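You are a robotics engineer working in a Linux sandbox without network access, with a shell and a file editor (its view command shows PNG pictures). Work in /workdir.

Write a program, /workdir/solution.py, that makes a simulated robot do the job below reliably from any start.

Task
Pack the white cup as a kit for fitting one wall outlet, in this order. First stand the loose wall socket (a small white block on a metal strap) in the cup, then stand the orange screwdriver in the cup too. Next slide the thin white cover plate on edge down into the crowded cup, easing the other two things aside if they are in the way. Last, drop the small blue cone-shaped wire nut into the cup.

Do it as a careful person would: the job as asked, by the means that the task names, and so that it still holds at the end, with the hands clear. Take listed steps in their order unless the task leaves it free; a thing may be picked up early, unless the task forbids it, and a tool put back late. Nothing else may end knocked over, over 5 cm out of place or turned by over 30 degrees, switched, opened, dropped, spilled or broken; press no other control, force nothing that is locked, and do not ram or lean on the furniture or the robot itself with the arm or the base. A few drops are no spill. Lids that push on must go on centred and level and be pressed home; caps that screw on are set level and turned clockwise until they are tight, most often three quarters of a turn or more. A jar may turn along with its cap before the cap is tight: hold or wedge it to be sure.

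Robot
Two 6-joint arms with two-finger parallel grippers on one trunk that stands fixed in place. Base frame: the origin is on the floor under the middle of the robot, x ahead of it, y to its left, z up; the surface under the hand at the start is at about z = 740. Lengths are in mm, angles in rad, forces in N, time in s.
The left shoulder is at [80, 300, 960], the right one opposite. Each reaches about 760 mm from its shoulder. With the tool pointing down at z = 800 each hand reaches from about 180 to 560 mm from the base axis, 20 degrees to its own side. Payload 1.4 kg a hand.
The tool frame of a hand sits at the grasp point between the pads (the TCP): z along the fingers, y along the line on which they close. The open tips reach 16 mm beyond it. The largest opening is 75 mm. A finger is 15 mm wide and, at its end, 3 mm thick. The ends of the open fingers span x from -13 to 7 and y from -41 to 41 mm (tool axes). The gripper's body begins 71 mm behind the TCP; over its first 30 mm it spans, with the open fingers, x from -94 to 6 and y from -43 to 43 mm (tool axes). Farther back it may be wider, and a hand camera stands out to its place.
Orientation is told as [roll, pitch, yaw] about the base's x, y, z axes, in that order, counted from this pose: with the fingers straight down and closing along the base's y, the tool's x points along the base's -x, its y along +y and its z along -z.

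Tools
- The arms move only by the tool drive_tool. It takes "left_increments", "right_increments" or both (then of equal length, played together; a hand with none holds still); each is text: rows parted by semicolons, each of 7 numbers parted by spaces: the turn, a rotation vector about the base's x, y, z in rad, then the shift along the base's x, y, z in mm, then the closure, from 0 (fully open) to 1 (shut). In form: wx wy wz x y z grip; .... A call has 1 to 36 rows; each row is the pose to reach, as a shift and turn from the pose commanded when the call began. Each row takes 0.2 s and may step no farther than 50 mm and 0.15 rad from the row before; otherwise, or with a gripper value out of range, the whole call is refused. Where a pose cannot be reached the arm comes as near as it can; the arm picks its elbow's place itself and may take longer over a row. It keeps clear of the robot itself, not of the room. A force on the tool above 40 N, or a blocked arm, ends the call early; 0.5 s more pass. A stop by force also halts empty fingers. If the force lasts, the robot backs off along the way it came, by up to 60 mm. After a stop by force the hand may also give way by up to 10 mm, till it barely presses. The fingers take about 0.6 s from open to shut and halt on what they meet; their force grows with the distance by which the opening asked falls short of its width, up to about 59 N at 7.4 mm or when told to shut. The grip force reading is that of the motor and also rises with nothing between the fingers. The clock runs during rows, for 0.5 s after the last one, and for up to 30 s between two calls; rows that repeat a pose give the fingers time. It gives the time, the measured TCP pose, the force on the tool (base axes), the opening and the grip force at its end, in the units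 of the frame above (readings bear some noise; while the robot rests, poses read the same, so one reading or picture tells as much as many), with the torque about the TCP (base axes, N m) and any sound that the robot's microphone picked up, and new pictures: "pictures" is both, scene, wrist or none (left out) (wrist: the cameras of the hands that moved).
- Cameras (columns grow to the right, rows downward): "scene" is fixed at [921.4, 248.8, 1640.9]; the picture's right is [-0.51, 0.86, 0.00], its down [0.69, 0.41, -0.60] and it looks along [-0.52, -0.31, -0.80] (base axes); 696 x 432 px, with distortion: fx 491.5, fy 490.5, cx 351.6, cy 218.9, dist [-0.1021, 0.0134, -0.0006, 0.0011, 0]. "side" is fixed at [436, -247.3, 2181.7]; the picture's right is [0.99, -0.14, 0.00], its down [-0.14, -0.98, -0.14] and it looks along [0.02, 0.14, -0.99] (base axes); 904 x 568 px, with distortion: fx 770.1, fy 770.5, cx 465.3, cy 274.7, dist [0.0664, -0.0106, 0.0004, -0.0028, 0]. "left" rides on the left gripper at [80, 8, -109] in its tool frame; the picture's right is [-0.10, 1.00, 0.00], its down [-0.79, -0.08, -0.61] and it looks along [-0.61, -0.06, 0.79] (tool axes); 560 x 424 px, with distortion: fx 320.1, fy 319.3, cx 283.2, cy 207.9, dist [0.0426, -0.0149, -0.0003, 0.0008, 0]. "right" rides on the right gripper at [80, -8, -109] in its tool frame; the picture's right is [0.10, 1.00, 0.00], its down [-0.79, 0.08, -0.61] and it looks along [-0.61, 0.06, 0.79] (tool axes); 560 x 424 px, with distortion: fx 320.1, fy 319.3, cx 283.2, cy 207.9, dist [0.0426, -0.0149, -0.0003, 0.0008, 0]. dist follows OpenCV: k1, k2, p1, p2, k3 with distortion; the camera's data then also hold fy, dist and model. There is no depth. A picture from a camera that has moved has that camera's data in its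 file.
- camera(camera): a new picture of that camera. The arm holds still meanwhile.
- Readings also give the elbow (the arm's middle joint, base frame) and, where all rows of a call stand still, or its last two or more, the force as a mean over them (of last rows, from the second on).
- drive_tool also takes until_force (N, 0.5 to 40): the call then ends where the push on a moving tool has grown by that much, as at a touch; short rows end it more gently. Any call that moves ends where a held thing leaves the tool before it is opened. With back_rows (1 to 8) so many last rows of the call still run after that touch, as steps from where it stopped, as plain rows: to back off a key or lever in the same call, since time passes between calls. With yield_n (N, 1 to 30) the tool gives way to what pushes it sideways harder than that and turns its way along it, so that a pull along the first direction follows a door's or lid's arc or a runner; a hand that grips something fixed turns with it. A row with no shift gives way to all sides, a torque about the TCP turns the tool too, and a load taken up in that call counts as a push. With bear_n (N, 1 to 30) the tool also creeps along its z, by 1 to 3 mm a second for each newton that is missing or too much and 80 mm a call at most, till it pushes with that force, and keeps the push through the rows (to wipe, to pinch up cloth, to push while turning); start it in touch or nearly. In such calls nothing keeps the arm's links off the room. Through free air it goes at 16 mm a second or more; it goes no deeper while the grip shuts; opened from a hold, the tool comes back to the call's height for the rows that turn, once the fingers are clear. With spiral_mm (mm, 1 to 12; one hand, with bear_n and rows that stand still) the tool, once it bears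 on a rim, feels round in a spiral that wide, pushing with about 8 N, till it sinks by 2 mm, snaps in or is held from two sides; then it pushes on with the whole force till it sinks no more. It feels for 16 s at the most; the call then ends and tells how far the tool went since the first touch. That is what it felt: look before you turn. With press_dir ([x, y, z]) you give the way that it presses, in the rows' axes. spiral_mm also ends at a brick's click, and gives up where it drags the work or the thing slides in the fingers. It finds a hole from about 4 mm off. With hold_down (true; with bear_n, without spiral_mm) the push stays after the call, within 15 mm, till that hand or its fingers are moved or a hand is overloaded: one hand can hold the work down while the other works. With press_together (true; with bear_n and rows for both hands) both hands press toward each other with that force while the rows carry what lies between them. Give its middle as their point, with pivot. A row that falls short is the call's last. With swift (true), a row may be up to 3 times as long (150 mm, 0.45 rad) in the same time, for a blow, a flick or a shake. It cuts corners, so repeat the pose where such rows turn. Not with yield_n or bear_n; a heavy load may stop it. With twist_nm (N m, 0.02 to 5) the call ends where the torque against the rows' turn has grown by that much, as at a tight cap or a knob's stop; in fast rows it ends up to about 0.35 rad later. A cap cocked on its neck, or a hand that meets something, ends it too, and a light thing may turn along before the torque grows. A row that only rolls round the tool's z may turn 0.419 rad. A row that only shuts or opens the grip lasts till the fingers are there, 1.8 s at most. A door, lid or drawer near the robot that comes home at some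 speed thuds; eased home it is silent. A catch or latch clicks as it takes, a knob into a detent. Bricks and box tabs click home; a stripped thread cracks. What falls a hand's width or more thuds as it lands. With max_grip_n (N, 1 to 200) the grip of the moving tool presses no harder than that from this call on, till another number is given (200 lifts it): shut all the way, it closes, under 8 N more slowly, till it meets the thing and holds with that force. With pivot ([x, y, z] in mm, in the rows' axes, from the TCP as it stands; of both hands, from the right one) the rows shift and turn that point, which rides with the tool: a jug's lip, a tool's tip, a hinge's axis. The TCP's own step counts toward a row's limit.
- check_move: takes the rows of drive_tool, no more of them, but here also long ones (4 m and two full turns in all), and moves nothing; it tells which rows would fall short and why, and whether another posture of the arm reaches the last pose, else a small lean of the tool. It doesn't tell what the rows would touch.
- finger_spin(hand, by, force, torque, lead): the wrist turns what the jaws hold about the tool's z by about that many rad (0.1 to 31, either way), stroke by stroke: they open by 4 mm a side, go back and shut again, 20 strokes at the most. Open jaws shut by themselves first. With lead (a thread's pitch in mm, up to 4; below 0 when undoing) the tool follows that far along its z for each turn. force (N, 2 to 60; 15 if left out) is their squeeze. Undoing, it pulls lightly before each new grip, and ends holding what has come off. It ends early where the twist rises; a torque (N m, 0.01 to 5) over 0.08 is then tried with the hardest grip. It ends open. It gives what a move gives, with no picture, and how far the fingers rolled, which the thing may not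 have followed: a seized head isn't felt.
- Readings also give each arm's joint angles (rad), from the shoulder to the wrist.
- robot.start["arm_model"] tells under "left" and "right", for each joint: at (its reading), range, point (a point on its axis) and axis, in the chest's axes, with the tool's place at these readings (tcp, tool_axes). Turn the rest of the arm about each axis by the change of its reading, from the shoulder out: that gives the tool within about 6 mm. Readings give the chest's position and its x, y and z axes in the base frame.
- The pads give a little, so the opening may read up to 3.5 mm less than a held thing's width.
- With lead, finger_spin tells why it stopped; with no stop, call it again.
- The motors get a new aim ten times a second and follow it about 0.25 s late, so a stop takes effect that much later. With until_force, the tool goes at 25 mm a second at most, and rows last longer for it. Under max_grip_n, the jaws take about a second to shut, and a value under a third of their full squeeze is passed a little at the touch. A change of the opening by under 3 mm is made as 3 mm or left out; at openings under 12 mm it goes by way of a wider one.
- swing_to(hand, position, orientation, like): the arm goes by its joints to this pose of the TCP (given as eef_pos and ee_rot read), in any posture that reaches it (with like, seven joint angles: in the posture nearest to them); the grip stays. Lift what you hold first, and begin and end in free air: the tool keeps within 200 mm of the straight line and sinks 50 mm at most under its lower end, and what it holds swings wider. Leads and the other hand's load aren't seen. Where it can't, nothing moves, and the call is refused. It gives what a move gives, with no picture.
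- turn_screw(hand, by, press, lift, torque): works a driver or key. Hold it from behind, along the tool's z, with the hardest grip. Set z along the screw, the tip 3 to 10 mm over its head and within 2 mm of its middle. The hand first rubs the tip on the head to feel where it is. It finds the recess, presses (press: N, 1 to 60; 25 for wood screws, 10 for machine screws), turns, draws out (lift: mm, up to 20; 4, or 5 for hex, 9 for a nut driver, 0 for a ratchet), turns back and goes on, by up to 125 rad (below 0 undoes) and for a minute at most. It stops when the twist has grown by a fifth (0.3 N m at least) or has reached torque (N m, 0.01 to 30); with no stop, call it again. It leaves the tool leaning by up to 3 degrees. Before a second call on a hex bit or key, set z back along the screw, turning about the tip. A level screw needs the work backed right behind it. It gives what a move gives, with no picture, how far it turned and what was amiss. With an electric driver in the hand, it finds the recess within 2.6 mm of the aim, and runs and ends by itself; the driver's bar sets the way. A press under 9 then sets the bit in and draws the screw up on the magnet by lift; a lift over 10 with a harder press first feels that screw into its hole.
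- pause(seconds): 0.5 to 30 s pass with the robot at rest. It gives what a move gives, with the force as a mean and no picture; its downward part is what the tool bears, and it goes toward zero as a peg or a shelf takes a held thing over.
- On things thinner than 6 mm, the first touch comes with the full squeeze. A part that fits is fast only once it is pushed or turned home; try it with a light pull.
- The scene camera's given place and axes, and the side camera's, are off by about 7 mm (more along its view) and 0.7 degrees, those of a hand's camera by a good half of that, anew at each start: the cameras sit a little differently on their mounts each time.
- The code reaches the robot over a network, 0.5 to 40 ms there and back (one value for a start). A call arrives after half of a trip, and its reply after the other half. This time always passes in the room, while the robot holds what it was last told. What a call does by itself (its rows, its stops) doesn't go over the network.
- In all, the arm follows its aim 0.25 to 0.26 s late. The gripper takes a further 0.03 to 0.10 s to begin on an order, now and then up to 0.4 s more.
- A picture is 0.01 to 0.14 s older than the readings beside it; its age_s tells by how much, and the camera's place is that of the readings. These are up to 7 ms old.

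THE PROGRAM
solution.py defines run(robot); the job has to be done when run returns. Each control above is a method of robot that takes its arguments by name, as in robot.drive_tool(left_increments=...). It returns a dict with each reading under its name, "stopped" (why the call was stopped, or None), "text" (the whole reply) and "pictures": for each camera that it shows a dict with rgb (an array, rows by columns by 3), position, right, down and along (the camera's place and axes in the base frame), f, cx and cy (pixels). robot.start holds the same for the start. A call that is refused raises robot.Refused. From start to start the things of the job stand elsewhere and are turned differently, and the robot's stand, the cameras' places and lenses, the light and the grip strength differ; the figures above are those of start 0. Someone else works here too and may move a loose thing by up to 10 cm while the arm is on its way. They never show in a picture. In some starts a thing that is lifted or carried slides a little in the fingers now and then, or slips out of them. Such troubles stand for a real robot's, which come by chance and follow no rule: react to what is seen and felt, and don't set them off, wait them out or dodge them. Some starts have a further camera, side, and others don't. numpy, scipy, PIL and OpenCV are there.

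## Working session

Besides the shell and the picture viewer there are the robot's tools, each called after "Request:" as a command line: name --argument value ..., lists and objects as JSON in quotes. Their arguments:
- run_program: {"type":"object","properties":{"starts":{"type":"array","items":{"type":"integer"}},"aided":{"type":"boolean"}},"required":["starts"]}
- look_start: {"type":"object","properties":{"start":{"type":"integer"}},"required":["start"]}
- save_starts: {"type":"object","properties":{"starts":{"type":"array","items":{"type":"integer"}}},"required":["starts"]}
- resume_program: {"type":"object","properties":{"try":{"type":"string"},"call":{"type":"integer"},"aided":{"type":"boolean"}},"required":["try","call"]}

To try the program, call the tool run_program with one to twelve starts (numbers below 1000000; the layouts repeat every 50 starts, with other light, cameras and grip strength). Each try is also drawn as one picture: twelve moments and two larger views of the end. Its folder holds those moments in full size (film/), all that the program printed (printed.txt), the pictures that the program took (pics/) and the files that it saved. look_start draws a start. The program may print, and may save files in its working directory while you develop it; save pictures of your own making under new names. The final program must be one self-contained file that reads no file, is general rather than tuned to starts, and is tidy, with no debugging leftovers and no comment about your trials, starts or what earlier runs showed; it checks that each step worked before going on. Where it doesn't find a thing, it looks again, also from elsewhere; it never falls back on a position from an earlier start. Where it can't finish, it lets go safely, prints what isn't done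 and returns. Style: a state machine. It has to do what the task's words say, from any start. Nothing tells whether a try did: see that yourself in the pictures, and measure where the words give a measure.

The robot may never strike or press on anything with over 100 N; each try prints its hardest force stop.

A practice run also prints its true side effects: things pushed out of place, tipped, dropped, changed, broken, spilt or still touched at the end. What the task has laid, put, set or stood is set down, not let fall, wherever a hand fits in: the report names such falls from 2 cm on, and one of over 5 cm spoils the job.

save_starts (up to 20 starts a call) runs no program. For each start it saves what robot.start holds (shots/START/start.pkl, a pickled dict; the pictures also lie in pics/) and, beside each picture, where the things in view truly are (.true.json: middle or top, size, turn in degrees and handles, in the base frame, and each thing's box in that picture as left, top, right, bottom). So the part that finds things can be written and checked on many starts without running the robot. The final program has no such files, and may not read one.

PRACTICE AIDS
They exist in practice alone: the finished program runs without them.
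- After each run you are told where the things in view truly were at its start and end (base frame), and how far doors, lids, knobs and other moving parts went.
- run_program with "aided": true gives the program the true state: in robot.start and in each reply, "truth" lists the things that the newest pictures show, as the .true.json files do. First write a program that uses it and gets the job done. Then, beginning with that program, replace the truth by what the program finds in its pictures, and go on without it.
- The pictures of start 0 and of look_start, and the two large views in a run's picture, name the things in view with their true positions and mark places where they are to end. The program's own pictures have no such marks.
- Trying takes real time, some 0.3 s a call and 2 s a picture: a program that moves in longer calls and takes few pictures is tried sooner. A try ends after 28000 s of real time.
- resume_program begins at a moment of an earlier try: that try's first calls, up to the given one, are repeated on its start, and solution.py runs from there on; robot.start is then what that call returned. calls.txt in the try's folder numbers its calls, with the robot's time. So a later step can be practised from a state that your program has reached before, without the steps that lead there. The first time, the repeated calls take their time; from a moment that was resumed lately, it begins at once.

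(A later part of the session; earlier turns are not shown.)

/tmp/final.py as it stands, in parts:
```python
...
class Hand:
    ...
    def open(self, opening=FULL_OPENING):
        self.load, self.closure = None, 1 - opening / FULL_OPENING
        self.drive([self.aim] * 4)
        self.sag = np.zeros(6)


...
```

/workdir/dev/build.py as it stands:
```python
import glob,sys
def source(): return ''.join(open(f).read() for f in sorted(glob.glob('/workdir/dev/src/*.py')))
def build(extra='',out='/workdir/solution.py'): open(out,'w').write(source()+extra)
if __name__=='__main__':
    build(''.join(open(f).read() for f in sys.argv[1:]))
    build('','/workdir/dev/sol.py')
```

```bash
cd /workdir && cat dev/src/06_plan.py; cat dev/final.py; cat dev/peek.py
```

```text
# ------------------------------------------------------------------------------------ planning

MIN_MARGIN = 0.04       # least distance of a joint from its limit
LOW_CLUTTER = 34.0      # how high unseen things on the table are taken to stand
LEEWAY = 3.0            # how much larger than they are the obstacles are drawn
LIFT = UP * 60
BACK = Pose([0, 0, -70])

GRIPPER_BODY = np.vstack([lattice((-94, -69, -44, -19, 6), (-43, -15, 15, 43), (-71, -101)),
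                          lattice((-76, -44, -12), (-30, 30), (-130, -165)),
                          lattice((-140, -108), (-30, 0, 30), (-135, -195)),
                          lattice((67, 93), (-21, 21), (-105, -135)),
                          lattice((10, 38), (0,), (-118,))])
FINGER = np.array([[7, 0, 16], [-4, 0, 16], [7, 3, 14], [-4, 3, 14], [7.5, 4, 0], [-13, 3, 2],
                   [8, 6, -14], [-28, 5, -15], [8, 14, -35], [-46, 8, -35], [8, 23, -56],
                   [-30, 23, -56], [-60, 23, -56], [-90, 23, -56], [-90, 0, -56], [-66, 0, -45]])


def finger_points(opening):
    return np.vstack([FINGER * [1, s, 1] + [0, s * opening / 2, 0] for s in (1, -1)])


class Block:
    """An upright obstacle whose footprint is a rectangle with a border."""

    def __init__(self, pose, length, width, border, top, sureness=1):
        self.pose, self.half, self.border, self.top = pose, np.array([length, width]), border, top
        self.sureness = sureness    # a gap to something whose place is well known counts for more

    def gap(self, points):
        local = np.abs((points - self.pose.p) @ self.pose.R[:, :2]) - self.half
        level = np.linalg.norm(np.maximum(local, 0), axis=-1) + np.minimum(local.max(-1), 0)
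        return np.maximum(level - self.border, points[..., 2] - self.top).min() * self.sureness


CHEST = Block(Pose([0, 0, 0]), 168, 420, 0, 935, sureness=3)
SHOULDERS = [Block(Pose(shoulder(side) + [20, 0, 0]), 0, 0, 55, 1010, sureness=2) for side in SIDES]


def thing_block(form, pose):
    length, width, top = SHAPES[form].half
    if length == width:
        return Block(pose, 0, 0, length, TABLE + top)
    return Block(pose, length, width, 0, TABLE + top)


def gap(blocks, points):
    return min(block.gap(points) for block in blocks)


def hand_gap(blocks, pose, opening, load=None):
    """How far a gripper and its load are from the obstacles and, near enough, from the table."""
    points = np.vstack([GRIPPER_BODY, finger_points(opening)] + ([load.corners()] if load else []))
    points = pose @ points
    return min(gap(blocks, points), points[:, 2].min() - TABLE - LOW_CLUTTER)


def joint_path(side, stops):
    """Poses along even sweeps of the joints from each stop to the next."""
    joints = [inverse(side, stop)[0] for stop in stops]
    path = []
    for a, b in zip(joints, joints[1:]):
        count = max(2, math.ceil(max(np.abs(b - a) / [0.05, 0.06, 0.08, 0.11, 0.11, 0.12])))
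        path += [forward(side, a + (b - a) * k / count)[0] for k in (*range(1, count + 1), count)]
    return path


def perch(side, point):
    """A high, half-folded pose that faces a point."""
    yaw = outward(side, point)
    return Pose(shoulder(side) + heading(yaw) * 400 + UP * 135, tool_axes(yaw, 40 * DEG))


def route(hand, goal, blocks):
    """The plainest path to a goal that keeps clear of the obstacles, or else the clearest."""
    start, side = hand.pose, hand.side

    def clearance(pose):
        return hand_gap(blocks, pose, hand.opening, hand.load)

    def raised(pose):
        back = -heading(outward(side, pose.p))
        return [[]] + [[pose + shift] for shift in (UP * 60, UP * 40 + back * 70, UP * 130,
                                                    UP * 130 + back * 90)
                       if hand.margin(pose + shift) > 0]

    ways = [first + last for first in raised(start) for last in raised(goal)]
    ways.sort(key=len)
    ways += [way[:1] + [perch(side, start.p), perch(side, goal.p)] + way[1:] for way in ways]
    wanted = min(25.0, clearance(start) - 3, clearance(goal) - 3)
    best = None
    for way in ways:
        path = joint_path(side, [start] + way + [goal])
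        least = min(clearance(pose) for pose in path)
        if least >= wanted:
            return path
        if best is None or least > best[0]:
            best = least, path
    return best[1]


def viewpoints(hand, points, blocks, distance, slopes, azimuths=None):
    """Tool poses from which a hand's camera sees these points, the best first."""
    camera = hand.shade(Camera(hand.picture, hand.mount), Pose())
    target, side, now = points.mean(0), hand.side, hand.joints
    if azimuths is None:
        azimuths = outward(side, target) + np.array([0, -25, 25, -50, 50]) * DEG
    ranked = []
    for (rank, azimuth), slope, pitch, yaw, scale in itertools.product(
            enumerate(azimuths), slopes, range(-40, 70, 10), (-28, 0, 28), (1.0, 1.15, 1.35)):
        if not 35 <= slope + pitch <= 95:
            continue
        eye = target + distance * scale * (UP * math.sin(slope * DEG)
                                           - heading(azimuth) * math.cos(slope * DEG))
        axes = tool_axes(azimuth + yaw * DEG, pitch * DEG)
        pose = Pose(eye - axes @ hand.mount.p, axes)
        local = pose.inverse() @ points
        share = camera.shows(local).mean()
        if share > 0.5:
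            joints, margin = inverse(side, pose)
            if margin > 0.06:
                off_middle = norm(camera.project(local.mean(0)) - camera.middle + [0, 70]) / 300
                ranked.append((3 * share - scale - 0.3 * off_middle - 0.25 * norm(joints - now)
                               - 0.06 * rank, pose))
    for _, pose in sorted(ranked, key=lambda item: -item[0]):
        if (hand.margin(pose) > MIN_MARGIN and not hand.balks_at(pose)
                and hand_gap(blocks, pose, hand.opening, hand.load) > 25):
            yield pose


def resting_pose(side):
    """Folded up over the table's edge, where the arm hides nothing from the fixed cameras."""
    yaw = 15 * DEG * SIDES[side]
    return Pose(shoulder(side) + heading(yaw) * 250 + UP * 85, tool_axes(yaw, 25 * DEG))


class Grip:
    """How a thing is taken from the table.

    Places are the fingertips' along its x, and tips is their height. Slants are the degrees from x
    to the fingers, leans are those of the fingers to one side, and turns are those of the whole
    grasp about an upright pivot on x. A thing that has fallen over is rolled onward by so many
    degrees before it is let go.
    """

    def __init__(self, form, places, slants, tips, opening, width, force, slack=4.5,
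                 leans=(0,), turns=(0,), pivot=0, roll=0):
        self.form, self.opening, self.force, self.roll = form, opening, force, roll * DEG
        self.widths = width - slack, width + slack      # what the shut fingers may read
        self.bulk = np.vstack([GRIPPER_BODY, finger_points(opening), finger_points(width)])
        self.grasps = []    # the tool's poses in the thing's axes, the best first
        for along, slant, lean, yaw in itertools.product(
                places, np.radians(slants), np.radians(leans), np.radians(turns)):
            depth = 16 * math.sin(slant) + max(13 * math.cos(slant), -7 * math.cos(slant))
            height = TABLE + tips + opening / 2 * abs(math.sin(lean)) - SHAPES[form].height
            grasp = Pose([along, 0, height], about_x(lean)) @ Pose(
                [-16 * math.cos(slant), 0, depth],
                about_y(slant - math.pi / 2) @ np.diag([1.0, -1.0, -1.0]))
            self.grasps.append(grasp.turned_about(heading(0) * pivot, about_z(yaw)))
        self.grasps.sort(key=lambda grasp: round(abs(grasp.R[0, 1]), 2))    # square ones first

    def holds(self, hand):
        return self.widths[0] < hand.opening < self.widths[1]

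    def narrowed(self, worth):
        """This grip with just the grasps that are worth 1 or more, or else with the best one."""
        grip = copy.copy(self)
        grip.grasps = [g for g in self.grasps if worth(g) >= 1] or [max(self.grasps, key=worth)]
        return grip

    def release(self, spot, grasp):
        """The thing's pose when it is let go on a spot."""
        if not self.roll:
            return spot
        pose = spot @ Pose(R=about_x(self.roll))
        return pose + UP * (TABLE - (pose @ grasp @ self.bulk)[:, 2].min())


NUT_SLANTS = [125, 115, 105, 95, 85, 75, 133, 65, 55, 138]
PACKING_GRIPS = {grip.form: grip for grip in (
    Grip('socket', [-45.5], [62, 65, 58, 68, 71], tips=6, opening=45, width=17.5, force=30),
    Grip('screwdriver', [-59], [76, 72, 80, 84], tips=2.5, opening=56, width=30.5, force=45,
         slack=6),
    Grip('plate', [-48], [66, 70, 62, 74], tips=0, opening=75, width=69.5, force=30),
    Grip('nut', [0], NUT_SLANTS, tips=2, opening=40, width=17, force=20, slack=11),
    Grip('nut on its side', [0], NUT_SLANTS, tips=-1, opening=40, width=17, force=20, slack=12,
         turns=range(0, 180, 15)))}
SHIFTING_GRIPS = {grip.form: grip for grip in (
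    Grip('socket', [0], [90, 100, 80, 110, 70, 120, 130], tips=3, opening=60, width=33, force=35),
    Grip('socket on its side', [-24], [90, 80, 100, 70, 60],
         tips=12, opening=42, width=23, force=35, turns=(0, 180), roll=58),
    Grip('socket face down', [-24], [90, 80, 100, 70, 60],
         tips=9, opening=50, width=34, force=35, roll=74),
    Grip('screwdriver', [-7], [90, 100, 80, 110, 120],
         tips=2.5, opening=48, width=25, force=45, turns=(0, 180), pivot=-7),
    Grip('plate', [0, 42, -42], [90, 100, 80, 110, 120], tips=0, opening=75, width=69.5, force=30),
    PACKING_GRIPS['nut'], PACKING_GRIPS['nut on its side'])}
# Further ways to shift a thing that lies close beside another, or at the end of the arms' reach.
SPARE_GRIPS = [
    PACKING_GRIPS['socket'], PACKING_GRIPS['screwdriver'], PACKING_GRIPS['plate'],
    Grip('socket', [0, 28], [90, 105, 120, 132], tips=2, opening=48, width=34, force=35,
         leans=(0, 15, -15)),
    Grip('socket on its side', [24, -24], [90, 105, 120, 130],
         tips=12, opening=42, width=23, force=35, turns=(0, 180), roll=58),
    Grip('socket face down', [24, -24], [90, 105, 120, 130],
         tips=9, opening=50, width=34, force=35, roll=74),
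    Grip('screwdriver', [-59, -30], [90, 105, 120, 132], tips=2.5, opening=48, width=30.5,
         force=45, slack=6, leans=(0, 15, -15), turns=(0, 180), pivot=-45),
    Grip('plate', [50], [120, 128, 135], tips=0, opening=75, width=69.5, force=30)]


def straddle(tool, finger, out, up):
    """A grasp rolled about one fingertip so that the other is raised, then shifted out and up."""
    across = finger * tool.R[:, 1]
    tip = tool @ [0, finger * FULL_OPENING / 2, 16]
    return tool.turned_about(tip, turn(np.cross(UP, across) * 9 * DEG)) + (across * out + UP * up)


def straddle_ease(hand, tool, finger, grip, blocks):
    pose = straddle(tool, finger, 6, 0)
    return min(hand.margin(pose) / 0.12, gap(blocks, pose @ grip.bulk) / 15)


def ways_round(form, pose):
    """The poses in which a resting thing looks the same."""
    if form == 'nut':
        return [Pose(pose.p, about_z(yaw * DEG)) for yaw in range(0, 360, 15)]
    return [pose] if SHAPES[form].repeat > math.pi else [pose, pose @ HALF_TURN]


def ease(hand, tool, grip, blocks):
    """How easily a hand gets down to a grasp: 1 with room to spare, 0 at the limit."""
    worth = min(1.0, hand.margin(tool) / 0.14)
    if worth > 0:
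        worth = min(worth, (gap(blocks, tool @ grip.bulk) + LEEWAY) / 25,
                    hand.margin(tool + LIFT) / 0.14)
    if worth > 0 and grip.form == 'plate':
        worth = min(worth, max(straddle_ease(hand, tool, finger, grip, blocks)
                               for finger in (1, -1)))
    return worth / 10 if hand.balks_at(tool) or hand.balks_at(tool + LIFT) else worth


class Pick:
    """A hand, a grip, and the tool's pose in the axes of the thing turned one way round."""

    def __init__(self, side, grip, thing, grasp, worth):
        self.side, self.grip, self.thing, self.grasp, self.worth = side, grip, thing, grasp, worth


def picks(hands, grip, pose, blocks):
    """The ways to pick a thing up, the best first."""
    found = []
    for hand, thing, (rank, grasp) in itertools.product(hands, ways_round(grip.form, pose),
                                                        enumerate(grip.grasps)):
        tool = thing @ grasp
        worth = ease(hand, tool, grip, blocks)
        if worth > 0:
            worth -= 0.15 * rank / len(grip.grasps) + 0.02 * abs(inverse(hand.side, tool)[0][5])
            found.append(Pick(hand.side, grip, thing, grasp, worth))
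    return sorted(found, key=lambda pick: -pick.worth)


def footprint(form, pose):
    length, width, _ = SHAPES[form].half
    return pose @ lattice(np.linspace(-length, length, 7), (-width, 0, width), (0,)) * [1, 1, 0]


def room(form, spot, blocks, near_edge):
    """How well a spot on the table takes a thing: 1 with room to spare, 0 at the limit."""
    points = footprint(form, spot)
    return min(gap(blocks, points) / 35, (points[:, 0].min() - near_edge + 6) / 8)


def plan_shift(hands, grip, final, pose, blocks, near_edge):
    """A pick, and a free spot to put the thing down on from which the final grip can take it."""
    form, best = final.form, (0.0, None, None)
    holds = picks(hands.values(), grip, pose, blocks)[:10]
    places = lattice(near_edge + np.arange(45, 180, 25), np.arange(-20, 460, 30),
                     (SHAPES[form].height,))
    for place in sorted(places, key=lambda place: norm(place - pose.p)):
        far = norm(place - pose.p) / 2000
        if not holds or min(1 - far, holds[0].worth) <= best[0]:
            break
        for yaw in np.arange(75, 286, 15) * DEG:
            spot = Pose(place, about_z(outward('left', place) + yaw))
            worth = min(ease(hands['left'], spot @ final.grasps[0], final, blocks),
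                        room(form, spot, blocks, near_edge)) - far
            for hold, end in itertools.product(holds if worth > best[0] else (),
                                               ways_round(form, spot)):
                end = grip.release(end, hold.grasp)
                tool = end @ hold.grasp
                both = min(worth, hold.worth, ease(hands[hold.side], tool, grip, blocks),
                           CHEST.gap(tool @ BACK @ grip.bulk) / 22)
                if both > best[0]:
                    best = both, hold, end
    return best


def plan_put_down(hand, blocks, near_edge):
    """The nearest free spot on which a hand can put its load down."""
    load, height = hand.load, SHAPES[hand.load.name].height
    places = lattice(near_edge + np.arange(45, 180, 25), np.arange(-300, 460, 30), (height,))
    for place in sorted(places, key=lambda place: norm(place - hand.pose.p)):
        for yaw, flip in itertools.product(np.arange(0, 360, 20) * DEG, (0, math.pi)):
            spot = Pose(place, about_z(yaw) @ about_x(flip))
            tool = spot @ load.pose.inverse()
            if (tool.R[2, 2] < 0 and room(load.name, spot, blocks, near_edge) > 0.7
                    and ease(hand, tool, SHIFTING_GRIPS['plate'], blocks) > 0.5):
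                return spot
    return None


def meeting(hand, grasp, blocks, near_edge):
    """Where the left hand can take over the right hand's load, low and well over the table."""
    load = hand.load

    def worth(thing):
        tools = [('right', thing @ load.pose.inverse()), ('left', thing @ grasp),
                 ('left', thing @ grasp @ BACK)]
        least = min(inverse(side, tool)[1] for side, tool in tools) / 0.2
        if least > 0:
            least = min(least, hand_gap(blocks, tools[0][1], hand.opening, load) / 35,
                        *(hand_gap(blocks, tool, FULL_OPENING) / 35 for _, tool in tools[1:]))
        return min(least, 1) + 0.1 * least - norm(thing.p - best_place) / 400

    best_place = np.array([min(near_edge + 150, 520), 0, TABLE + 205])
    places = best_place + lattice((0, -35, -70), (0, -50), (0, 35, 70))
    return max((Pose(place, about_z(yaw * DEG) @ about_y(tip * DEG) @ about_x(math.pi / 2))
                for place, tip, yaw in itertools.product(places, range(0, 181, 15), (-15, 0, 15))),
               key=worth)
"""final build: the sources without their trace hooks"""
import sys,re,ast,collections;sys.path.insert(0,'/workdir/dev')
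import build
s=build.source().replace("    def trace(self, *args):\n        pass\n\n","")
s=re.sub(r"(?m)^ +self\.trace\(.*\n","",s)
assert 'trace' not in s
t=ast.parse(s);open(sys.argv[1] if sys.argv[1:] else '/workdir/solution.py','w').write(s)
print(len(s.split('\n')),'lines; long:',[i+1 for i,l in enumerate(s.split('\n')) if len(l)>100])
words=collections.Counter(re.findall(r'\w+',s));names=set()
for n in ast.walk(t):
    if isinstance(n,(ast.FunctionDef,ast.ClassDef)): names.add(n.name)
    if isinstance(n,ast.Name) and isinstance(n.ctx,ast.Store): names.add(n.id)
    if isinstance(n,ast.Attribute) and isinstance(n.ctx,ast.Store): names.add(n.attr)
print('named once:',[n for n in names if words[n]==1])
for f in ast.walk(t):
    if isinstance(f,ast.FunctionDef):
        st={n.id for n in ast.walk(f) if isinstance(n,ast.Name) and isinstance(n.ctx,ast.Store)}|{a.arg for a in f.args.args}
        ld={n.id for n in ast.walk(f) if isinstance(n,ast.Name) and isinstance(n.ctx,ast.Load)}
        u=st-ld-{'_','self'}
        if u: print(f.name,'unused',u)
def run(robot):
    for k in range(3):
        for c in ('left','right','scene','side'):
            try: r=robot.camera(camera=c)
            except robot.Refused: continue
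            print(k,c,[(t['name'],t.get('centre',t.get('top'))) for t in r.get('truth') or [] if 'nut' in t['name'] and abs(t['centre'][2]-755)>0.4 or 'cup' in t['name']])
        robot.drive_tool(left_increments='0 0 0 0 0 20 0.5; 0 0 0 10 0 40 0.5')
```

```bash
cd /workdir && python3 dev/final.py && cp solution.py dev/final_083.py && cp -r dev/src dev/src_083 && python3 -c "import ast;ast.parse(open('solution.py').read())" && ls | head -30 && ls tries | tail -5; grep -n "truth\|open(\|trace" solution.py | grep -v "\.open(\|def open" | head
```

```text
2179 lines; long: []
named once: ['__add__', '__matmul__', '__sub__']
plate_outline unused {'eye'}
socket_outline unused {'eye'}
dev
pics
runs
shots
solution.py
start0ls: cannot access 'tries': No such file or directory
```

Request:
run_program --starts '[10037,10102,10218,10323,10435,10541,10614,10729,10846,10908]'

```text
start 10037: the program ran to its end; ended at 373 s after 206 calls; force stops 0; side effects: none; picture: runs/085_start10037/film.png
truly, at the start (base frame, mm): unfitted wall receptacle middle [410.0, 219.0, 752.0], turned 93.0 degrees; wash cup top [509.0, 117.0, 744.0], turned -87.0 degrees; cross screwdriver middle [486.0, -282.0, 755.0], turned 8.0 degrees; outlet cover plate middle [332.0, -20.0, 743.0], turned 96.0 degrees; wire nut middle [354.0, 155.0, 752.0], turned -62.0 degrees; laser level switch middle [524.0, -389.0, 841.0], turned to -0.0 degrees (shut 0.0, open 44.0); laser level middle [530.0, -400.0, 787.0], turned -75.0 degrees; flagging tape middle [483.0, -140.0, 755.0], turned -90.0 degrees; brush cup middle [509.0, 117.0, 795.0], turned -87.0 degrees; wire nut middle [604.0, 374.0, 755.0], turned -97.0 degrees; wire nut middle [632.0, 342.0, 755.0], turned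 -87.0 degrees; wire nut middle [660.0, 311.0, 755.0], turned -171.0 degrees; wire nut middle [604.0, 469.0, 755.0], turned -180.0 degrees; wire nut middle [632.0, 438.0, 755.0], turned -175.0 degrees; stud finder middle [370.0, -580.0, 756.0], turned 70.0 degrees; parts tray middle [660.0, 390.0, 754.0], turned -90.0 degrees
truly, at the end (base frame, mm): unfitted wall receptacle middle [535.0, 105.0, 796.0], turned -114.0 degrees; wash cup top [515.0, 114.0, 744.0], turned -86.0 degrees; cross screwdriver middle [532.0, 123.0, 833.0], turned -115.0 degrees; outlet cover plate middle [509.0, 116.0, 801.0], turned -114.0 degrees; wire nut middle [499.0, 128.0, 750.0], turned -117.0 degrees; laser level switch middle [524.0, -389.0, 841.0], turned to -0.0 degrees (shut 0.0, open 44.0); pendulum lock middle [489.0, -390.0, 787.0], turned to -0.0 degrees (shut 0.0, open 44.0); laser level middle [530.0, -400.0, 787.0], turned -75.0 degrees; stud finder middle [370.0, -580.0, 756.0], turned 70.0 degrees; stud finder switch middle [355.0, -620.0, 778.0], turned to -0.0 degrees (shut 0.0, open 44.0); flagging tape middle [483.0, -140.0, 755.0], turned -90.0 degrees; electrical box middle [530.0, -580.0, 775.0], turned -40.0 degrees; brush cup middle [515.0, 114.0, 795.0], turned -86.0 degrees; wire nut middle [604.0, 374.0, 755.0], turned -97.0 degrees; wire nut middle [604.0, 469.0, 755.0], turned -180.0 degrees; wire nut middle [632.0, 342.0, 755.0], turned -87.0 degrees
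truly, parts that move: laser level switch turns from 0 (shut) to 44 (open) degrees: -0 at the start, -0 to -0 on the way, -0 at the end; stud finder switch turns from 0 (shut) to 44 (open) degrees: -0 at the start, -0 to -0 on the way, -0 at the end; pendulum lock turns from 0 (shut) to 44 (open) degrees: -0 at the start, -0 to -0 on the way, -0 at the end; voltage pen switch turns from 0 (shut) to 44 (open) degrees: -0 at the start, -0 to -0 on the way, -0 at the end; label dial turns from 0 (shut) to 120 (open) degrees: 0 at the start, 0 to 0 on the way, 0 at the end; print button slides from 0 (shut) to 3 (open) mm: -0 at the start, -0 to -0 on the way, -0 at the end
The cup is packed.

start 10102: the program ran to its end; ended at 377 s after 220 calls; force stops 0; side effects: none; picture: runs/085_start10102/film.png
truly, at the start (base frame, mm): unfitted wall receptacle middle [488.0, 303.0, 752.0], turned -125.0 degrees; wash cup top [612.0, 130.0, 744.0], turned 167.0 degrees; cross screwdriver middle [392.0, -214.0, 755.0], turned 161.0 degrees; outlet cover plate middle [397.0, 82.0, 743.0], turned -108.0 degrees; wire nut middle [469.0, 193.0, 752.0], turned 18.0 degrees; pendulum lock middle [539.0, -340.0, 787.0], turned to -0.0 degrees (shut 0.0, open 44.0); laser level switch middle [574.0, -339.0, 841.0], turned to -0.0 degrees (shut 0.0, open 44.0); laser level middle [580.0, -350.0, 787.0], turned -75.0 degrees; stud finder middle [420.0, -530.0, 756.0], turned 70.0 degrees; stud finder switch middle [405.0, -570.0, 778.0], turned to -0.0 degrees (shut 0.0, open 44.0); brush cup middle [612.0, 130.0, 795.0], turned 167.0 degrees; flagging tape middle [460.0, -45.0, 755.0], turned -90.0 degrees; electrical box middle [580.0, -530.0, 775.0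], turned -40.0 degrees; wire nut middle [654.0, 424.0, 755.0], turned -97.0 degrees; wire nut middle [682.0, 392.0, 755.0], turned -87.0 degrees; wire nut middle [710.0, 361.0, 755.0], turned -171.0 degrees
truly, at the end (base frame, mm): unfitted wall receptacle middle [639.0, 124.0, 795.0], turned -103.0 degrees; wash cup top [618.0, 129.0, 744.0], turned 167.0 degrees; cross screwdriver middle [632.0, 141.0, 833.0], turned -111.0 degrees; outlet cover plate middle [606.0, 134.0, 801.0], turned -111.0 degrees; wire nut middle [607.0, 102.0, 789.0], turned 39.0 degrees; laser level switch middle [574.0, -339.0, 841.0], turned to -0.0 degrees (shut 0.0, open 44.0); pendulum lock middle [539.0, -340.0, 787.0], turned to -0.0 degrees (shut 0.0, open 44.0); stud finder middle [420.0, -530.0, 756.0], turned 70.0 degrees; stud finder switch middle [405.0, -570.0, 778.0], turned to -0.0 degrees (shut 0.0, open 44.0); laser level middle [580.0, -350.0, 787.0], turned -75.0 degrees; electrical box middle [580.0, -530.0, 775.0], turned -40.0 degrees; flagging tape middle [460.0, -45.0, 755.0], turned -90.0 degrees; wire nut middle [654.0, 424.0, 755.0], turned -97.0 degrees
truly, parts that move: pendulum lock turns from 0 (shut) to 44 (open) degrees: -0 at the start, -0 to -0 on the way, -0 at the end; laser level switch turns from 0 (shut) to 44 (open) degrees: -0 at the start, -0 to -0 on the way, -0 at the end; stud finder switch turns from 0 (shut) to 44 (open) degrees: -0 at the start, -0 to -0 on the way, -0 at the end; voltage pen switch turns from 0 (shut) to 44 (open) degrees: -0 at the start, -0 to -0 on the way, -0 at the end; print button slides from 0 (shut) to 3 (open) mm: -0 at the start, -0 to -0 on the way, -0 at the end; label dial turns from 0 (shut) to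 120 (open) degrees: 0 at the start, 0 to 0 on the way, 0 at the end
Setback: the socket slipped out of the left hand
The cup is packed.

start 10218: the program ran to its end; ended at 355 s after 195 calls; force stops 0; side effects: none; picture: runs/085_start10218/film.png
truly, at the start (base frame, mm): unfitted wall receptacle middle [443.0, 379.0, 752.0], turned 101.0 degrees; wash cup top [538.0, 46.0, 744.0], turned -159.0 degrees; cross screwdriver middle [348.0, -326.0, 755.0], turned 117.0 degrees; outlet cover plate middle [401.0, 50.0, 743.0], turned 28.0 degrees; wire nut middle [373.0, 208.0, 752.0], turned -84.0 degrees; pendulum lock middle [539.0, -340.0, 787.0], turned to -0.0 degrees (shut 0.0, open 44.0); laser level switch middle [574.0, -339.0, 841.0], turned to -0.0 degrees (shut 0.0, open 44.0); flagging tape middle [460.0, -142.0, 755.0], turned -90.0 degrees; laser level middle [580.0, -350.0, 787.0], turned -75.0 degrees; stud finder middle [420.0, -530.0, 756.0], turned 70.0 degrees; stud finder switch middle [405.0, -570.0, 778.0], turned to -0.0 degrees (shut 0.0, open 44.0); brush cup middle [538.0, 46.0, 795.0], turned -159.0 degrees; wire nut middle [654.0, 424.0, 755.0], turned -97.0 degrees; electrical box middle [580.0, -530.0, 775.0], turned -40.0 degrees; wire nut middle [682.0, 392.0, 755.0], turned -87.0 degrees; wire nut middle [710.0, 361.0, 755.0], turned -171.0 degrees
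truly, at the end (base frame, mm): unfitted wall receptacle middle [565.0, 33.0, 796.0], turned 64.0 degrees; cross screwdriver middle [559.0, 53.0, 833.0], turned -119.0 degrees; outlet cover plate middle [534.0, 49.0, 801.0], turned 57.0 degrees; wire nut middle [535.0, 19.0, 796.0], turned 154.0 degrees; laser level switch middle [574.0, -339.0, 841.0], turned to -0.0 degrees (shut 0.0, open 44.0); stud finder middle [420.0, -530.0, 756.0], turned 70.0 degrees; pendulum lock middle [539.0, -340.0, 787.0], turned to -0.0 degrees (shut 0.0, open 44.0); stud finder switch middle [405.0, -570.0, 778.0], turned to -0.0 degrees (shut 0.0, open 44.0); laser level middle [580.0, -350.0, 787.0], turned -75.0 degrees; flagging tape middle [460.0, -142.0, 755.0], turned -90.0 degrees; electrical box middle [580.0, -530.0, 775.0], turned -40.0 degrees; wire nut middle [654.0, 424.0, 755.0], turned -97.0 degrees
truly, parts that move: pendulum lock turns from 0 (shut) to 44 (open) degrees: -0 at the start, -0 to -0 on the way, -0 at the end; laser level switch turns from 0 (shut) to 44 (open) degrees: -0 at the start, -0 to -0 on the way, -0 at the end; stud finder switch turns from 0 (shut) to 44 (open) degrees: -0 at the start, -0 to -0 on the way, -0 at the end; voltage pen switch turns from 0 (shut) to 44 (open) degrees: -0 at the start, -0 to -0 on the way, -0 at the end; print button slides from 0 (shut) to 3 (open) mm: -0 at the start, -0 to -0 on the way, -0 at the end
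The cup is packed.

start 10323: the program ran to its end; ended at 358 s after 205 calls; force stops 0; side effects: none; picture: runs/085_start10323/film.png
truly, at the start (base frame, mm): unfitted wall receptacle middle [340.0, 413.0, 752.0], turned -2.0 degrees; wash cup top [534.0, 83.0, 744.0], turned -123.0 degrees; cross screwdriver middle [376.0, -110.0, 755.0], turned 12.0 degrees; outlet cover plate middle [295.0, 262.0, 743.0], turned 24.0 degrees; wire nut middle [444.0, 380.0, 752.0], turned -128.0 degrees; pendulum lock middle [489.0, -390.0, 787.0], turned to -0.0 degrees (shut 0.0, open 44.0); laser level switch middle [524.0, -389.0, 841.0], turned to -0.0 degrees (shut 0.0, open 44.0); laser level middle [530.0, -400.0, 787.0], turned -75.0 degrees; wire nut middle [604.0, 374.0, 755.0], turned -97.0 degrees; brush cup middle [534.0, 83.0, 795.0], turned -123.0 degrees; wire nut middle [632.0, 342.0, 755.0], turned -87.0 degrees; flagging tape middle [410.0, 38.0, 755.0], turned -90.0 degrees; wire nut middle [660.0, 311.0, 755.0], turned -171.0 degrees; wire nut middle [604.0, 469.0, 755.0], turned -180.0 degrees; wire nut middle [632.0, 438.0, 755.0], turned -175.0 degrees; stud finder middle [370.0, -580.0, 756.0], turned 70.0 degrees
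truly, at the end (base frame, mm): unfitted wall receptacle middle [569.0, 75.0, 795.0], turned -108.0 degrees; wash cup top [548.0, 80.0, 744.0], turned -122.0 degrees; cross screwdriver middle [561.0, 90.0, 833.0], turned -114.0 degrees; outlet cover plate middle [540.0, 84.0, 801.0], turned 62.0 degrees; wire nut middle [526.0, 87.0, 758.0], turned 154.0 degrees; laser level switch middle [524.0, -389.0, 841.0], turned to -0.0 degrees (shut 0.0, open 44.0); pendulum lock middle [489.0, -390.0, 787.0], turned to -0.0 degrees (shut 0.0, open 44.0); laser level middle [530.0, -400.0, 787.0], turned -75.0 degrees; stud finder middle [370.0, -580.0, 756.0], turned 70.0 degrees; stud finder switch middle [355.0, -620.0, 778.0], turned to -0.0 degrees (shut 0.0, open 44.0); electrical box middle [530.0, -580.0, 775.0], turned -40.0 degrees; wire nut middle [610.0, 371.0, 755.0], turned -93.0 degrees; wire nut middle [606.0, 468.0, 755.0], turned -180.0 degrees; wire nut middle [637.0, 341.0, 755.0], turned -81.0 degrees; wire nut middle [634.0, 437.0, 755.0], turned -173.0 degrees; flagging tape middle [410.0, 38.0, 755.0], turned -90.0 degrees
truly, parts that move: pendulum lock turns from 0 (shut) to 44 (open) degrees: -0 at the start, -0 to -0 on the way, -0 at the end; laser level switch turns from 0 (shut) to 44 (open) degrees: -0 at the start, -0 to -0 on the way, -0 at the end; stud finder switch turns from 0 (shut) to 44 (open) degrees: -0 at the start, -0 to -0 on the way, -0 at the end; voltage pen switch turns from 0 (shut) to 44 (open) degrees: -0 at the start, -0 to -0 on the way, -0 at the end; print button slides from 0 (shut) to 3 (open) mm: -0 at the start, -0 to -0 on the way, -0 at the end; label dial turns from 0 (shut) to 120 (open) degrees: 0 at the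 start, 0 to 0 on the way, 0 at the end
Setback: the socket slipped out of the left hand
The cup is packed.

start 10435: the program ran to its end; ended at 344 s after 172 calls; force stops 0; side effects: none; picture: runs/085_start10435/film.png
truly, at the start (base frame, mm): unfitted wall receptacle middle [459.0, 255.0, 752.0], turned -31.0 degrees; wash cup top [491.0, 100.0, 744.0], turned -133.0 degrees; cross screwdriver middle [444.0, -241.0, 755.0], turned 93.0 degrees; outlet cover plate middle [452.0, -10.0, 743.0], turned -90.0 degrees; wire nut middle [623.0, 181.0, 752.0], turned 80.0 degrees; pendulum lock middle [589.0, -390.0, 787.0], turned to -0.0 degrees (shut 0.0, open 44.0); brush cup middle [491.0, 100.0, 795.0], turned -133.0 degrees; laser level switch middle [624.0, -389.0, 841.0], turned to -0.0 degrees (shut 0.0, open 44.0); flagging tape middle [542.0, -140.0, 755.0], turned -90.0 degrees; laser level middle [630.0, -400.0, 787.0], turned -75.0 degrees; stud finder middle [470.0, -580.0, 756.0], turned 70.0 degrees; stud finder switch middle [455.0, -620.0, 778.0], turned to -0.0 degrees (shut 0.0, open 44.0); wire nut middle [732.0, 342.0, 755.0], turned -87.0 degrees; wire nut middle [704.0, 469.0, 755.0], turned -180.0 degrees; electrical box middle [630.0, -580.0, 775.0], turned -40.0 degrees; wire nut middle [760.0, 311.0, 755.0], turned -171.0 degrees
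truly, at the end (base frame, mm): unfitted wall receptacle middle [512.0, 88.0, 796.0], turned -118.0 degrees; wash cup top [492.0, 99.0, 744.0], turned -130.0 degrees; cross screwdriver middle [509.0, 109.0, 833.0], turned -116.0 degrees; outlet cover plate middle [481.0, 105.0, 801.0], turned 63.0 degrees; wire nut middle [478.0, 74.0, 789.0], turned 94.0 degrees; pendulum lock middle [589.0, -390.0, 787.0], turned to -0.0 degrees (shut 0.0, open 44.0); laser level switch middle [624.0, -389.0, 841.0], turned to -0.0 degrees (shut 0.0, open 44.0); stud finder middle [470.0, -580.0, 756.0], turned 70.0 degrees; stud finder switch middle [455.0, -620.0, 778.0], turned to -0.0 degrees (shut 0.0, open 44.0); brush cup middle [492.0, 99.0, 795.0], turned -130.0 degrees; laser level middle [630.0, -400.0, 787.0], turned -75.0 degrees; flagging tape middle [542.0, -140.0, 755.0], turned -90.0 degrees
truly, parts that move: pendulum lock turns from 0 (shut) to 44 (open) degrees: -0 at the start, -0 to -0 on the way, -0 at the end; laser level switch turns from 0 (shut) to 44 (open) degrees: -0 at the start, -0 to -0 on the way, -0 at the end; stud finder switch turns from 0 (shut) to 44 (open) degrees: -0 at the start, -0 to -0 on the way, -0 at the end; voltage pen switch turns from 0 (shut) to 44 (open) degrees: -0 at the start, -0 to -0 on the way, -0 at the end
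The cup is packed.

start 10541: the program ran to its end; ended at 389 s after 215 calls; force stops 0; side effects: none; picture: runs/085_start10541/film.png
truly, at the start (base frame, mm): unfitted wall receptacle middle [485.0, 338.0, 752.0], turned 19.0 degrees; wash cup top [657.0, 25.0, 744.0], turned 162.0 degrees; cross screwdriver middle [442.0, -347.0, 755.0], turned 171.0 degrees; outlet cover plate middle [444.0, -45.0, 743.0], turned 90.0 degrees; wire nut middle [391.0, 70.0, 752.0], turned -86.0 degrees; pendulum lock middle [589.0, -340.0, 787.0], turned to -0.0 degrees (shut 0.0, open 44.0); flagging tape middle [510.0, -158.0, 755.0], turned -90.0 degrees; laser level switch middle [624.0, -339.0, 841.0], turned to -0.0 degrees (shut 0.0, open 44.0); laser level middle [630.0, -350.0, 787.0], turned -75.0 degrees; stud finder middle [470.0, -530.0, 756.0], turned 70.0 degrees; stud finder switch middle [455.0, -570.0, 778.0], turned to -0.0 degrees (shut 0.0, open 44.0); electrical box middle [630.0, -530.0, 775.0], turned -40.0 degrees; wire nut middle [704.0, 424.0, 755.0], turned -97.0 degrees; wire nut middle [732.0, 392.0, 755.0], turned -87.0 degrees; brush cup middle [657.0, 25.0, 795.0], turned 162.0 degrees; wire nut middle [760.0, 361.0, 755.0], turned -171.0 degrees
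truly, at the end (base frame, mm): unfitted wall receptacle middle [676.0, 11.0, 795.0], turned -114.0 degrees; wash cup top [657.0, 20.0, 744.0], turned 166.0 degrees; cross screwdriver middle [674.0, 29.0, 833.0], turned -119.0 degrees; outlet cover plate middle [650.0, 23.0, 809.0], turned -114.0 degrees; wire nut middle [637.0, 23.0, 756.0], turned -55.0 degrees; stud finder switch middle [455.0, -570.0, 778.0], turned to -0.0 degrees (shut 0.0, open 44.0); stud finder middle [470.0, -530.0, 756.0], turned 70.0 degrees; pendulum lock middle [589.0, -340.0, 787.0], turned to -0.0 degrees (shut 0.0, open 44.0); laser level switch middle [624.0, -339.0, 841.0], turned to -0.0 degrees (shut 0.0, open 44.0); flagging tape middle [510.0, -158.0, 755.0], turned -90.0 degrees; laser level middle [630.0, -350.0, 787.0], turned -75.0 degrees; electrical box middle [630.0, -530.0, 775.0], turned -40.0 degrees
truly, parts that move: pendulum lock turns from 0 (shut) to 44 (open) degrees: -0 at the start, -0 to -0 on the way, -0 at the end; laser level switch turns from 0 (shut) to 44 (open) degrees: -0 at the start, -0 to -0 on the way, -0 at the end; stud finder switch turns from 0 (shut) to 44 (open) degrees: -0 at the start, -0 to -0 on the way, -0 at the end; print button slides from 0 (shut) to 3 (open) mm: -0 at the start, -0 to -0 on the way, -0 at the end; voltage pen switch turns from 0 (shut) to 44 (open) degrees: -0 at the start, -0 to -0 on the way, -0 at the end; label dial turns from 0 (shut) to 120 (open) degrees: 0 at the start, 0 to 0 on the way, 0 at the end
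Setback: the screwdriver slipped out of the right hand
Setback: the fingers did not close on the plate as they should
The cup is packed.

start 10614: the program ran to its end; ended at 317 s after 177 calls; force stops 0; side effects: none; picture: runs/085_start10614/film.png
truly, at the start (base frame, mm): unfitted wall receptacle middle [413.0, 332.0, 752.0], turned -113.0 degrees; cross screwdriver middle [488.0, -232.0, 755.0], turned 69.0 degrees; outlet cover plate middle [510.0, 114.0, 743.0], turned 174.0 degrees; wire nut middle [499.0, 387.0, 752.0], turned 149.0 degrees; pendulum lock middle [589.0, -340.0, 787.0], turned to -0.0 degrees (shut 0.0, open 44.0); laser level switch middle [624.0, -339.0, 841.0], turned to -0.0 degrees (shut 0.0, open 44.0); laser level middle [630.0, -350.0, 787.0], turned -75.0 degrees; stud finder middle [470.0, -530.0, 756.0], turned 70.0 degrees; stud finder switch middle [455.0, -570.0, 778.0], turned to -0.0 degrees (shut 0.0, open 44.0); brush cup middle [653.0, 162.0, 795.0], turned -63.0 degrees; flagging tape middle [510.0, -27.0, 755.0], turned -90.0 degrees; electrical box middle [630.0, -530.0, 775.0], turned -40.0 degrees; wire nut middle [704.0, 424.0, 755.0], turned -97.0 degrees; wire nut middle [732.0, 392.0, 755.0], turned -87.0 degrees; wire nut middle [760.0, 361.0, 755.0], turned -171.0 degrees; wire nut middle [704.0, 519.0, 755.0], turned -180.0 degrees
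truly, at the end (base frame, mm): unfitted wall receptacle middle [681.0, 154.0, 795.0], turned 80.0 degrees; cross screwdriver middle [674.0, 172.0, 833.0], turned -103.0 degrees; outlet cover plate middle [647.0, 161.0, 801.0], turned 78.0 degrees; stud finder switch middle [455.0, -570.0, 778.0], turned to -0.0 degrees (shut 0.0, open 44.0); stud finder middle [470.0, -530.0, 756.0], turned 70.0 degrees; pendulum lock middle [589.0, -340.0, 787.0], turned to -0.0 degrees (shut 0.0, open 44.0); laser level switch middle [624.0, -339.0, 841.0], turned to -0.0 degrees (shut 0.0, open 44.0); laser level middle [630.0, -350.0, 787.0], turned -75.0 degrees; electrical box middle [630.0, -530.0, 775.0], turned -40.0 degrees
truly, parts that move: pendulum lock turns from 0 (shut) to 44 (open) degrees: -0 at the start, -0 to -0 on the way, -0 at the end; laser level switch turns from 0 (shut) to 44 (open) degrees: -0 at the start, -0 to -0 on the way, -0 at the end; stud finder switch turns from 0 (shut) to 44 (open) degrees: -0 at the start, -0 to -0 on the way, -0 at the end; voltage pen switch turns from 0 (shut) to 44 (open) degrees: -0 at the start, -0 to -0 on the way, -0 at the end; label dial turns from 0 (shut) to 120 (open) degrees: 0 at the start, 0 to 0 on the way, 0 at the end; print button slides from 0 (shut) to 3 (open) mm: -0 at the start, -0 to -0 on the way, -0 at the end
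The cup is packed.

start 10729: the program ran to its end; ended at 403 s after 232 calls; force stops 0; side effects: none; picture: runs/085_start10729/film.png
truly, at the start (base frame, mm): unfitted wall receptacle middle [496.0, 353.0, 752.0], turned -69.0 degrees; wash cup top [567.0, 57.0, 744.0], turned 61.0 degrees; cross screwdriver middle [332.0, -272.0, 755.0], turned -1.0 degrees; outlet cover plate middle [382.0, 34.0, 743.0], turned -118.0 degrees; wire nut middle [477.0, 127.0, 752.0], turned 179.0 degrees; laser level switch middle [524.0, -389.0, 841.0], turned to -0.0 degrees (shut 0.0, open 44.0); pendulum lock middle [489.0, -390.0, 787.0], turned to -0.0 degrees (shut 0.0, open 44.0); laser level middle [530.0, -400.0, 787.0], turned -75.0 degrees; flagging tape middle [476.0, -140.0, 755.0], turned -90.0 degrees; wire nut middle [604.0, 374.0, 755.0], turned -97.0 degrees; wire nut middle [632.0, 342.0, 755.0], turned -87.0 degrees; wire nut middle [660.0, 311.0, 755.0], turned -171.0 degrees; wire nut middle [604.0, 469.0, 755.0], turned -180.0 degrees; wire nut middle [632.0, 438.0, 755.0], turned -175.0 degrees; stud finder middle [370.0, -580.0, 756.0], turned 70.0 degrees; brush cup middle [567.0, 57.0, 795.0], turned 61.0 degrees
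truly, at the end (base frame, mm): unfitted wall receptacle middle [595.0, 46.0, 795.0], turned 65.0 degrees; wash cup top [576.0, 54.0, 744.0], turned 60.0 degrees; cross screwdriver middle [580.0, 35.0, 833.0], turned 69.0 degrees; outlet cover plate middle [570.0, 56.0, 801.0], turned -111.0 degrees; wire nut middle [559.0, 75.0, 750.0], turned -50.0 degrees; laser level switch middle [524.0, -389.0, 841.0], turned to -0.0 degrees (shut 0.0, open 44.0); pendulum lock middle [489.0, -390.0, 787.0], turned to -0.0 degrees (shut 0.0, open 44.0); laser level middle [530.0, -400.0, 787.0], turned -75.0 degrees; stud finder middle [370.0, -580.0, 756.0], turned 70.0 degrees; stud finder switch middle [355.0, -620.0, 778.0], turned to -0.0 degrees (shut 0.0, open 44.0); flagging tape middle [476.0, -140.0, 755.0], turned -90.0 degrees; electrical box middle [530.0, -580.0, 775.0], turned -40.0 degrees; wire nut middle [604.0, 374.0, 755.0], turned -97.0 degrees; wire nut middle [604.0, 469.0, 755.0], turned -180.0 degrees; wire nut middle [632.0, 342.0, 755.0], turned -87.0 degrees; wire nut middle [632.0, 438.0, 755.0], turned -175.0 degrees
truly, parts that move: laser level switch turns from 0 (shut) to 44 (open) degrees: -0 at the start, -0 to -0 on the way, -0 at the end; pendulum lock turns from 0 (shut) to 44 (open) degrees: -0 at the start, -0 to -0 on the way, -0 at the end; stud finder switch turns from 0 (shut) to 44 (open) degrees: -0 at the start, -0 to -0 on the way, -0 at the end; voltage pen switch turns from 0 (shut) to 44 (open) degrees: -0 at the start, -0 to -0 on the way, -0 at the end; print button slides from 0 (shut) to 3 (open) mm: -0 at the start, -0 to -0 on the way, -0 at the end; label dial turns from 0 (shut) to 120 (open) degrees: 0 at the start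, 0 to 0 on the way, 0 at the end
Setback: the socket slipped out of the left hand
Setback: the screwdriver slipped out of the right hand
The cup is packed.

start 10846: the program ran to its end; ended at 306 s after 179 calls; force stops 0; side effects: none; picture: runs/085_start10846/film.png
truly, at the start (base frame, mm): unfitted wall receptacle middle [342.0, 126.0, 752.0], turned -7.0 degrees; wash cup top [539.0, -117.0, 744.0], turned -101.0 degrees; cross screwdriver middle [333.0, -411.0, 755.0], turned 22.0 degrees; outlet cover plate middle [292.0, -32.0, 743.0], turned -172.0 degrees; wire nut middle [485.0, -10.0, 752.0], turned -128.0 degrees; flagging tape middle [410.0, -284.0, 755.0], turned -90.0 degrees; laser level switch middle [524.0, -439.0, 841.0], turned to -0.0 degrees (shut 0.0, open 44.0); pendulum lock middle [489.0, -440.0, 787.0], turned to -0.0 degrees (shut 0.0, open 44.0); laser level middle [530.0, -450.0, 787.0], turned -75.0 degrees; wire nut middle [604.0, 324.0, 755.0], turned -97.0 degrees; brush cup middle [539.0, -117.0, 795.0], turned -101.0 degrees; wire nut middle [632.0, 292.0, 755.0], turned -87.0 degrees; wire nut middle [604.0, 419.0, 755.0], turned -180.0 degrees; wire nut middle [632.0, 388.0, 755.0], turned -175.0 degrees; wire nut middle [632.0, 419.0, 755.0], turned -88.0 degrees; wire nut middle [660.0, 261.0, 755.0], turned -171.0 degrees
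truly, at the end (base frame, mm): unfitted wall receptacle middle [560.0, -134.0, 796.0], turned -136.0 degrees; wash cup top [544.0, -119.0, 744.0], turned -103.0 degrees; cross screwdriver middle [541.0, -137.0, 833.0], turned 50.0 degrees; outlet cover plate middle [534.0, -112.0, 801.0], turned -127.0 degrees; wire nut middle [528.0, -104.0, 750.0], turned -125.0 degrees; flagging tape middle [410.0, -284.0, 755.0], turned -90.0 degrees; laser level switch middle [524.0, -439.0, 841.0], turned to -0.0 degrees (shut 0.0, open 44.0); pendulum lock middle [489.0, -440.0, 787.0], turned to -0.0 degrees (shut 0.0, open 44.0); laser level middle [530.0, -450.0, 787.0], turned -75.0 degrees; stud finder middle [370.0, -630.0, 756.0], turned 70.0 degrees; stud finder switch middle [355.0, -670.0, 778.0], turned to -0.0 degrees (shut 0.0, open 44.0); wire nut middle [604.0, 324.0, 755.0], turned -97.0 degrees; wire nut middle [604.0, 419.0, 755.0], turned -180.0 degrees; brush cup middle [544.0, -119.0, 795.0], turned -103.0 degrees; wire nut middle [632.0, 388.0, 755.0], turned -175.0 degrees; nine-volt battery middle [600.0, 500.0, 748.0], turned -77.0 degrees
truly, parts that move: laser level switch turns from 0 (shut) to 44 (open) degrees: -0 at the start, -0 to -0 on the way, -0 at the end; pendulum lock turns from 0 (shut) to 44 (open) degrees: -0 at the start, -0 to -0 on the way, -0 at the end; stud finder switch turns from 0 (shut) to 44 (open) degrees: -0 at the start, -0 to -0 on the way, -0 at the end; voltage pen switch turns from 0 (shut) to 44 (open) degrees: -0 at the start, -0 to -0 on the way, -0 at the end; print button slides from 0 (shut) to 3 (open) mm: -0 at the start, -0 to -0 on the way, -0 at the end; label dial turns from 0 (shut) to 120 (open)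 degrees: 0 at the start, 0 to 0 on the way, 0 at the end
The cup is packed.

start 10908: the program ran to its end; ended at 282 s after 154 calls; force stops 0; side effects: none; picture: runs/085_start10908/film.png
truly, at the start (base frame, mm): unfitted wall receptacle middle [512.0, 386.0, 752.0], turned -175.0 degrees; wash cup top [591.0, 68.0, 744.0], turned -147.0 degrees; cross screwdriver middle [401.0, -158.0, 755.0], turned 107.0 degrees; outlet cover plate middle [445.0, 66.0, 743.0], turned 117.0 degrees; wire nut middle [586.0, 206.0, 752.0], turned -25.0 degrees; pendulum lock middle [589.0, -390.0, 787.0], turned to -0.0 degrees (shut 0.0, open 44.0); laser level switch middle [624.0, -389.0, 841.0], turned to -0.0 degrees (shut 0.0, open 44.0); laser level middle [630.0, -400.0, 787.0], turned -75.0 degrees; flagging tape middle [510.0, -79.0, 755.0], turned -90.0 degrees; stud finder middle [470.0, -580.0, 756.0], turned 70.0 degrees; electrical box middle [630.0, -580.0, 775.0], turned -40.0 degrees; brush cup middle [591.0, 68.0, 795.0], turned -147.0 degrees; nine-volt battery middle [700.0, 550.0, 748.0], turned -77.0 degrees
truly, at the end (base frame, mm): unfitted wall receptacle middle [620.0, 59.0, 796.0], turned -121.0 degrees; wash cup top [600.0, 66.0, 744.0], turned -151.0 degrees; cross screwdriver middle [602.0, 48.0, 833.0], turned 64.0 degrees; outlet cover plate middle [590.0, 70.0, 801.0], turned -110.0 degrees; wire nut middle [613.0, 92.0, 773.0], turned 30.0 degrees; pendulum lock middle [589.0, -390.0, 787.0], turned to -0.0 degrees (shut 0.0, open 44.0); laser level switch middle [624.0, -389.0, 841.0], turned to -0.0 degrees (shut 0.0, open 44.0); stud finder middle [470.0, -580.0, 756.0], turned 70.0 degrees;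 stud finder switch middle [455.0, -620.0, 778.0], turned to -0.0 degrees (shut 0.0, open 44.0); laser level middle [630.0, -400.0, 787.0], turned -75.0 degrees; flagging tape middle [510.0, -79.0, 755.0], turned -90.0 degrees
truly, parts that move: pendulum lock turns from 0 (shut) to 44 (open) degrees: -0 at the start, -0 to -0 on the way, -0 at the end; laser level switch turns from 0 (shut) to 44 (open) degrees: -0 at the start, -0 to -0 on the way, -0 at the end; voltage pen switch turns from 0 (shut) to 44 (open) degrees: -0 at the start, -0 to -0 on the way, -0 at the end; print button slides from 0 (shut) to 3 (open) mm: -0 at the start, -0 to -0 on the way, -0 at the end; label dial turns from 0 (shut) to 120 (open) degrees: 0 at the start, 0 to 0 on the way, 0 at the end; stud finder switch turns from 0 (shut) to 44 (open) degrees: -0 at the start, -0 to -0 on the way, -0 at the end
The cup is packed.
```

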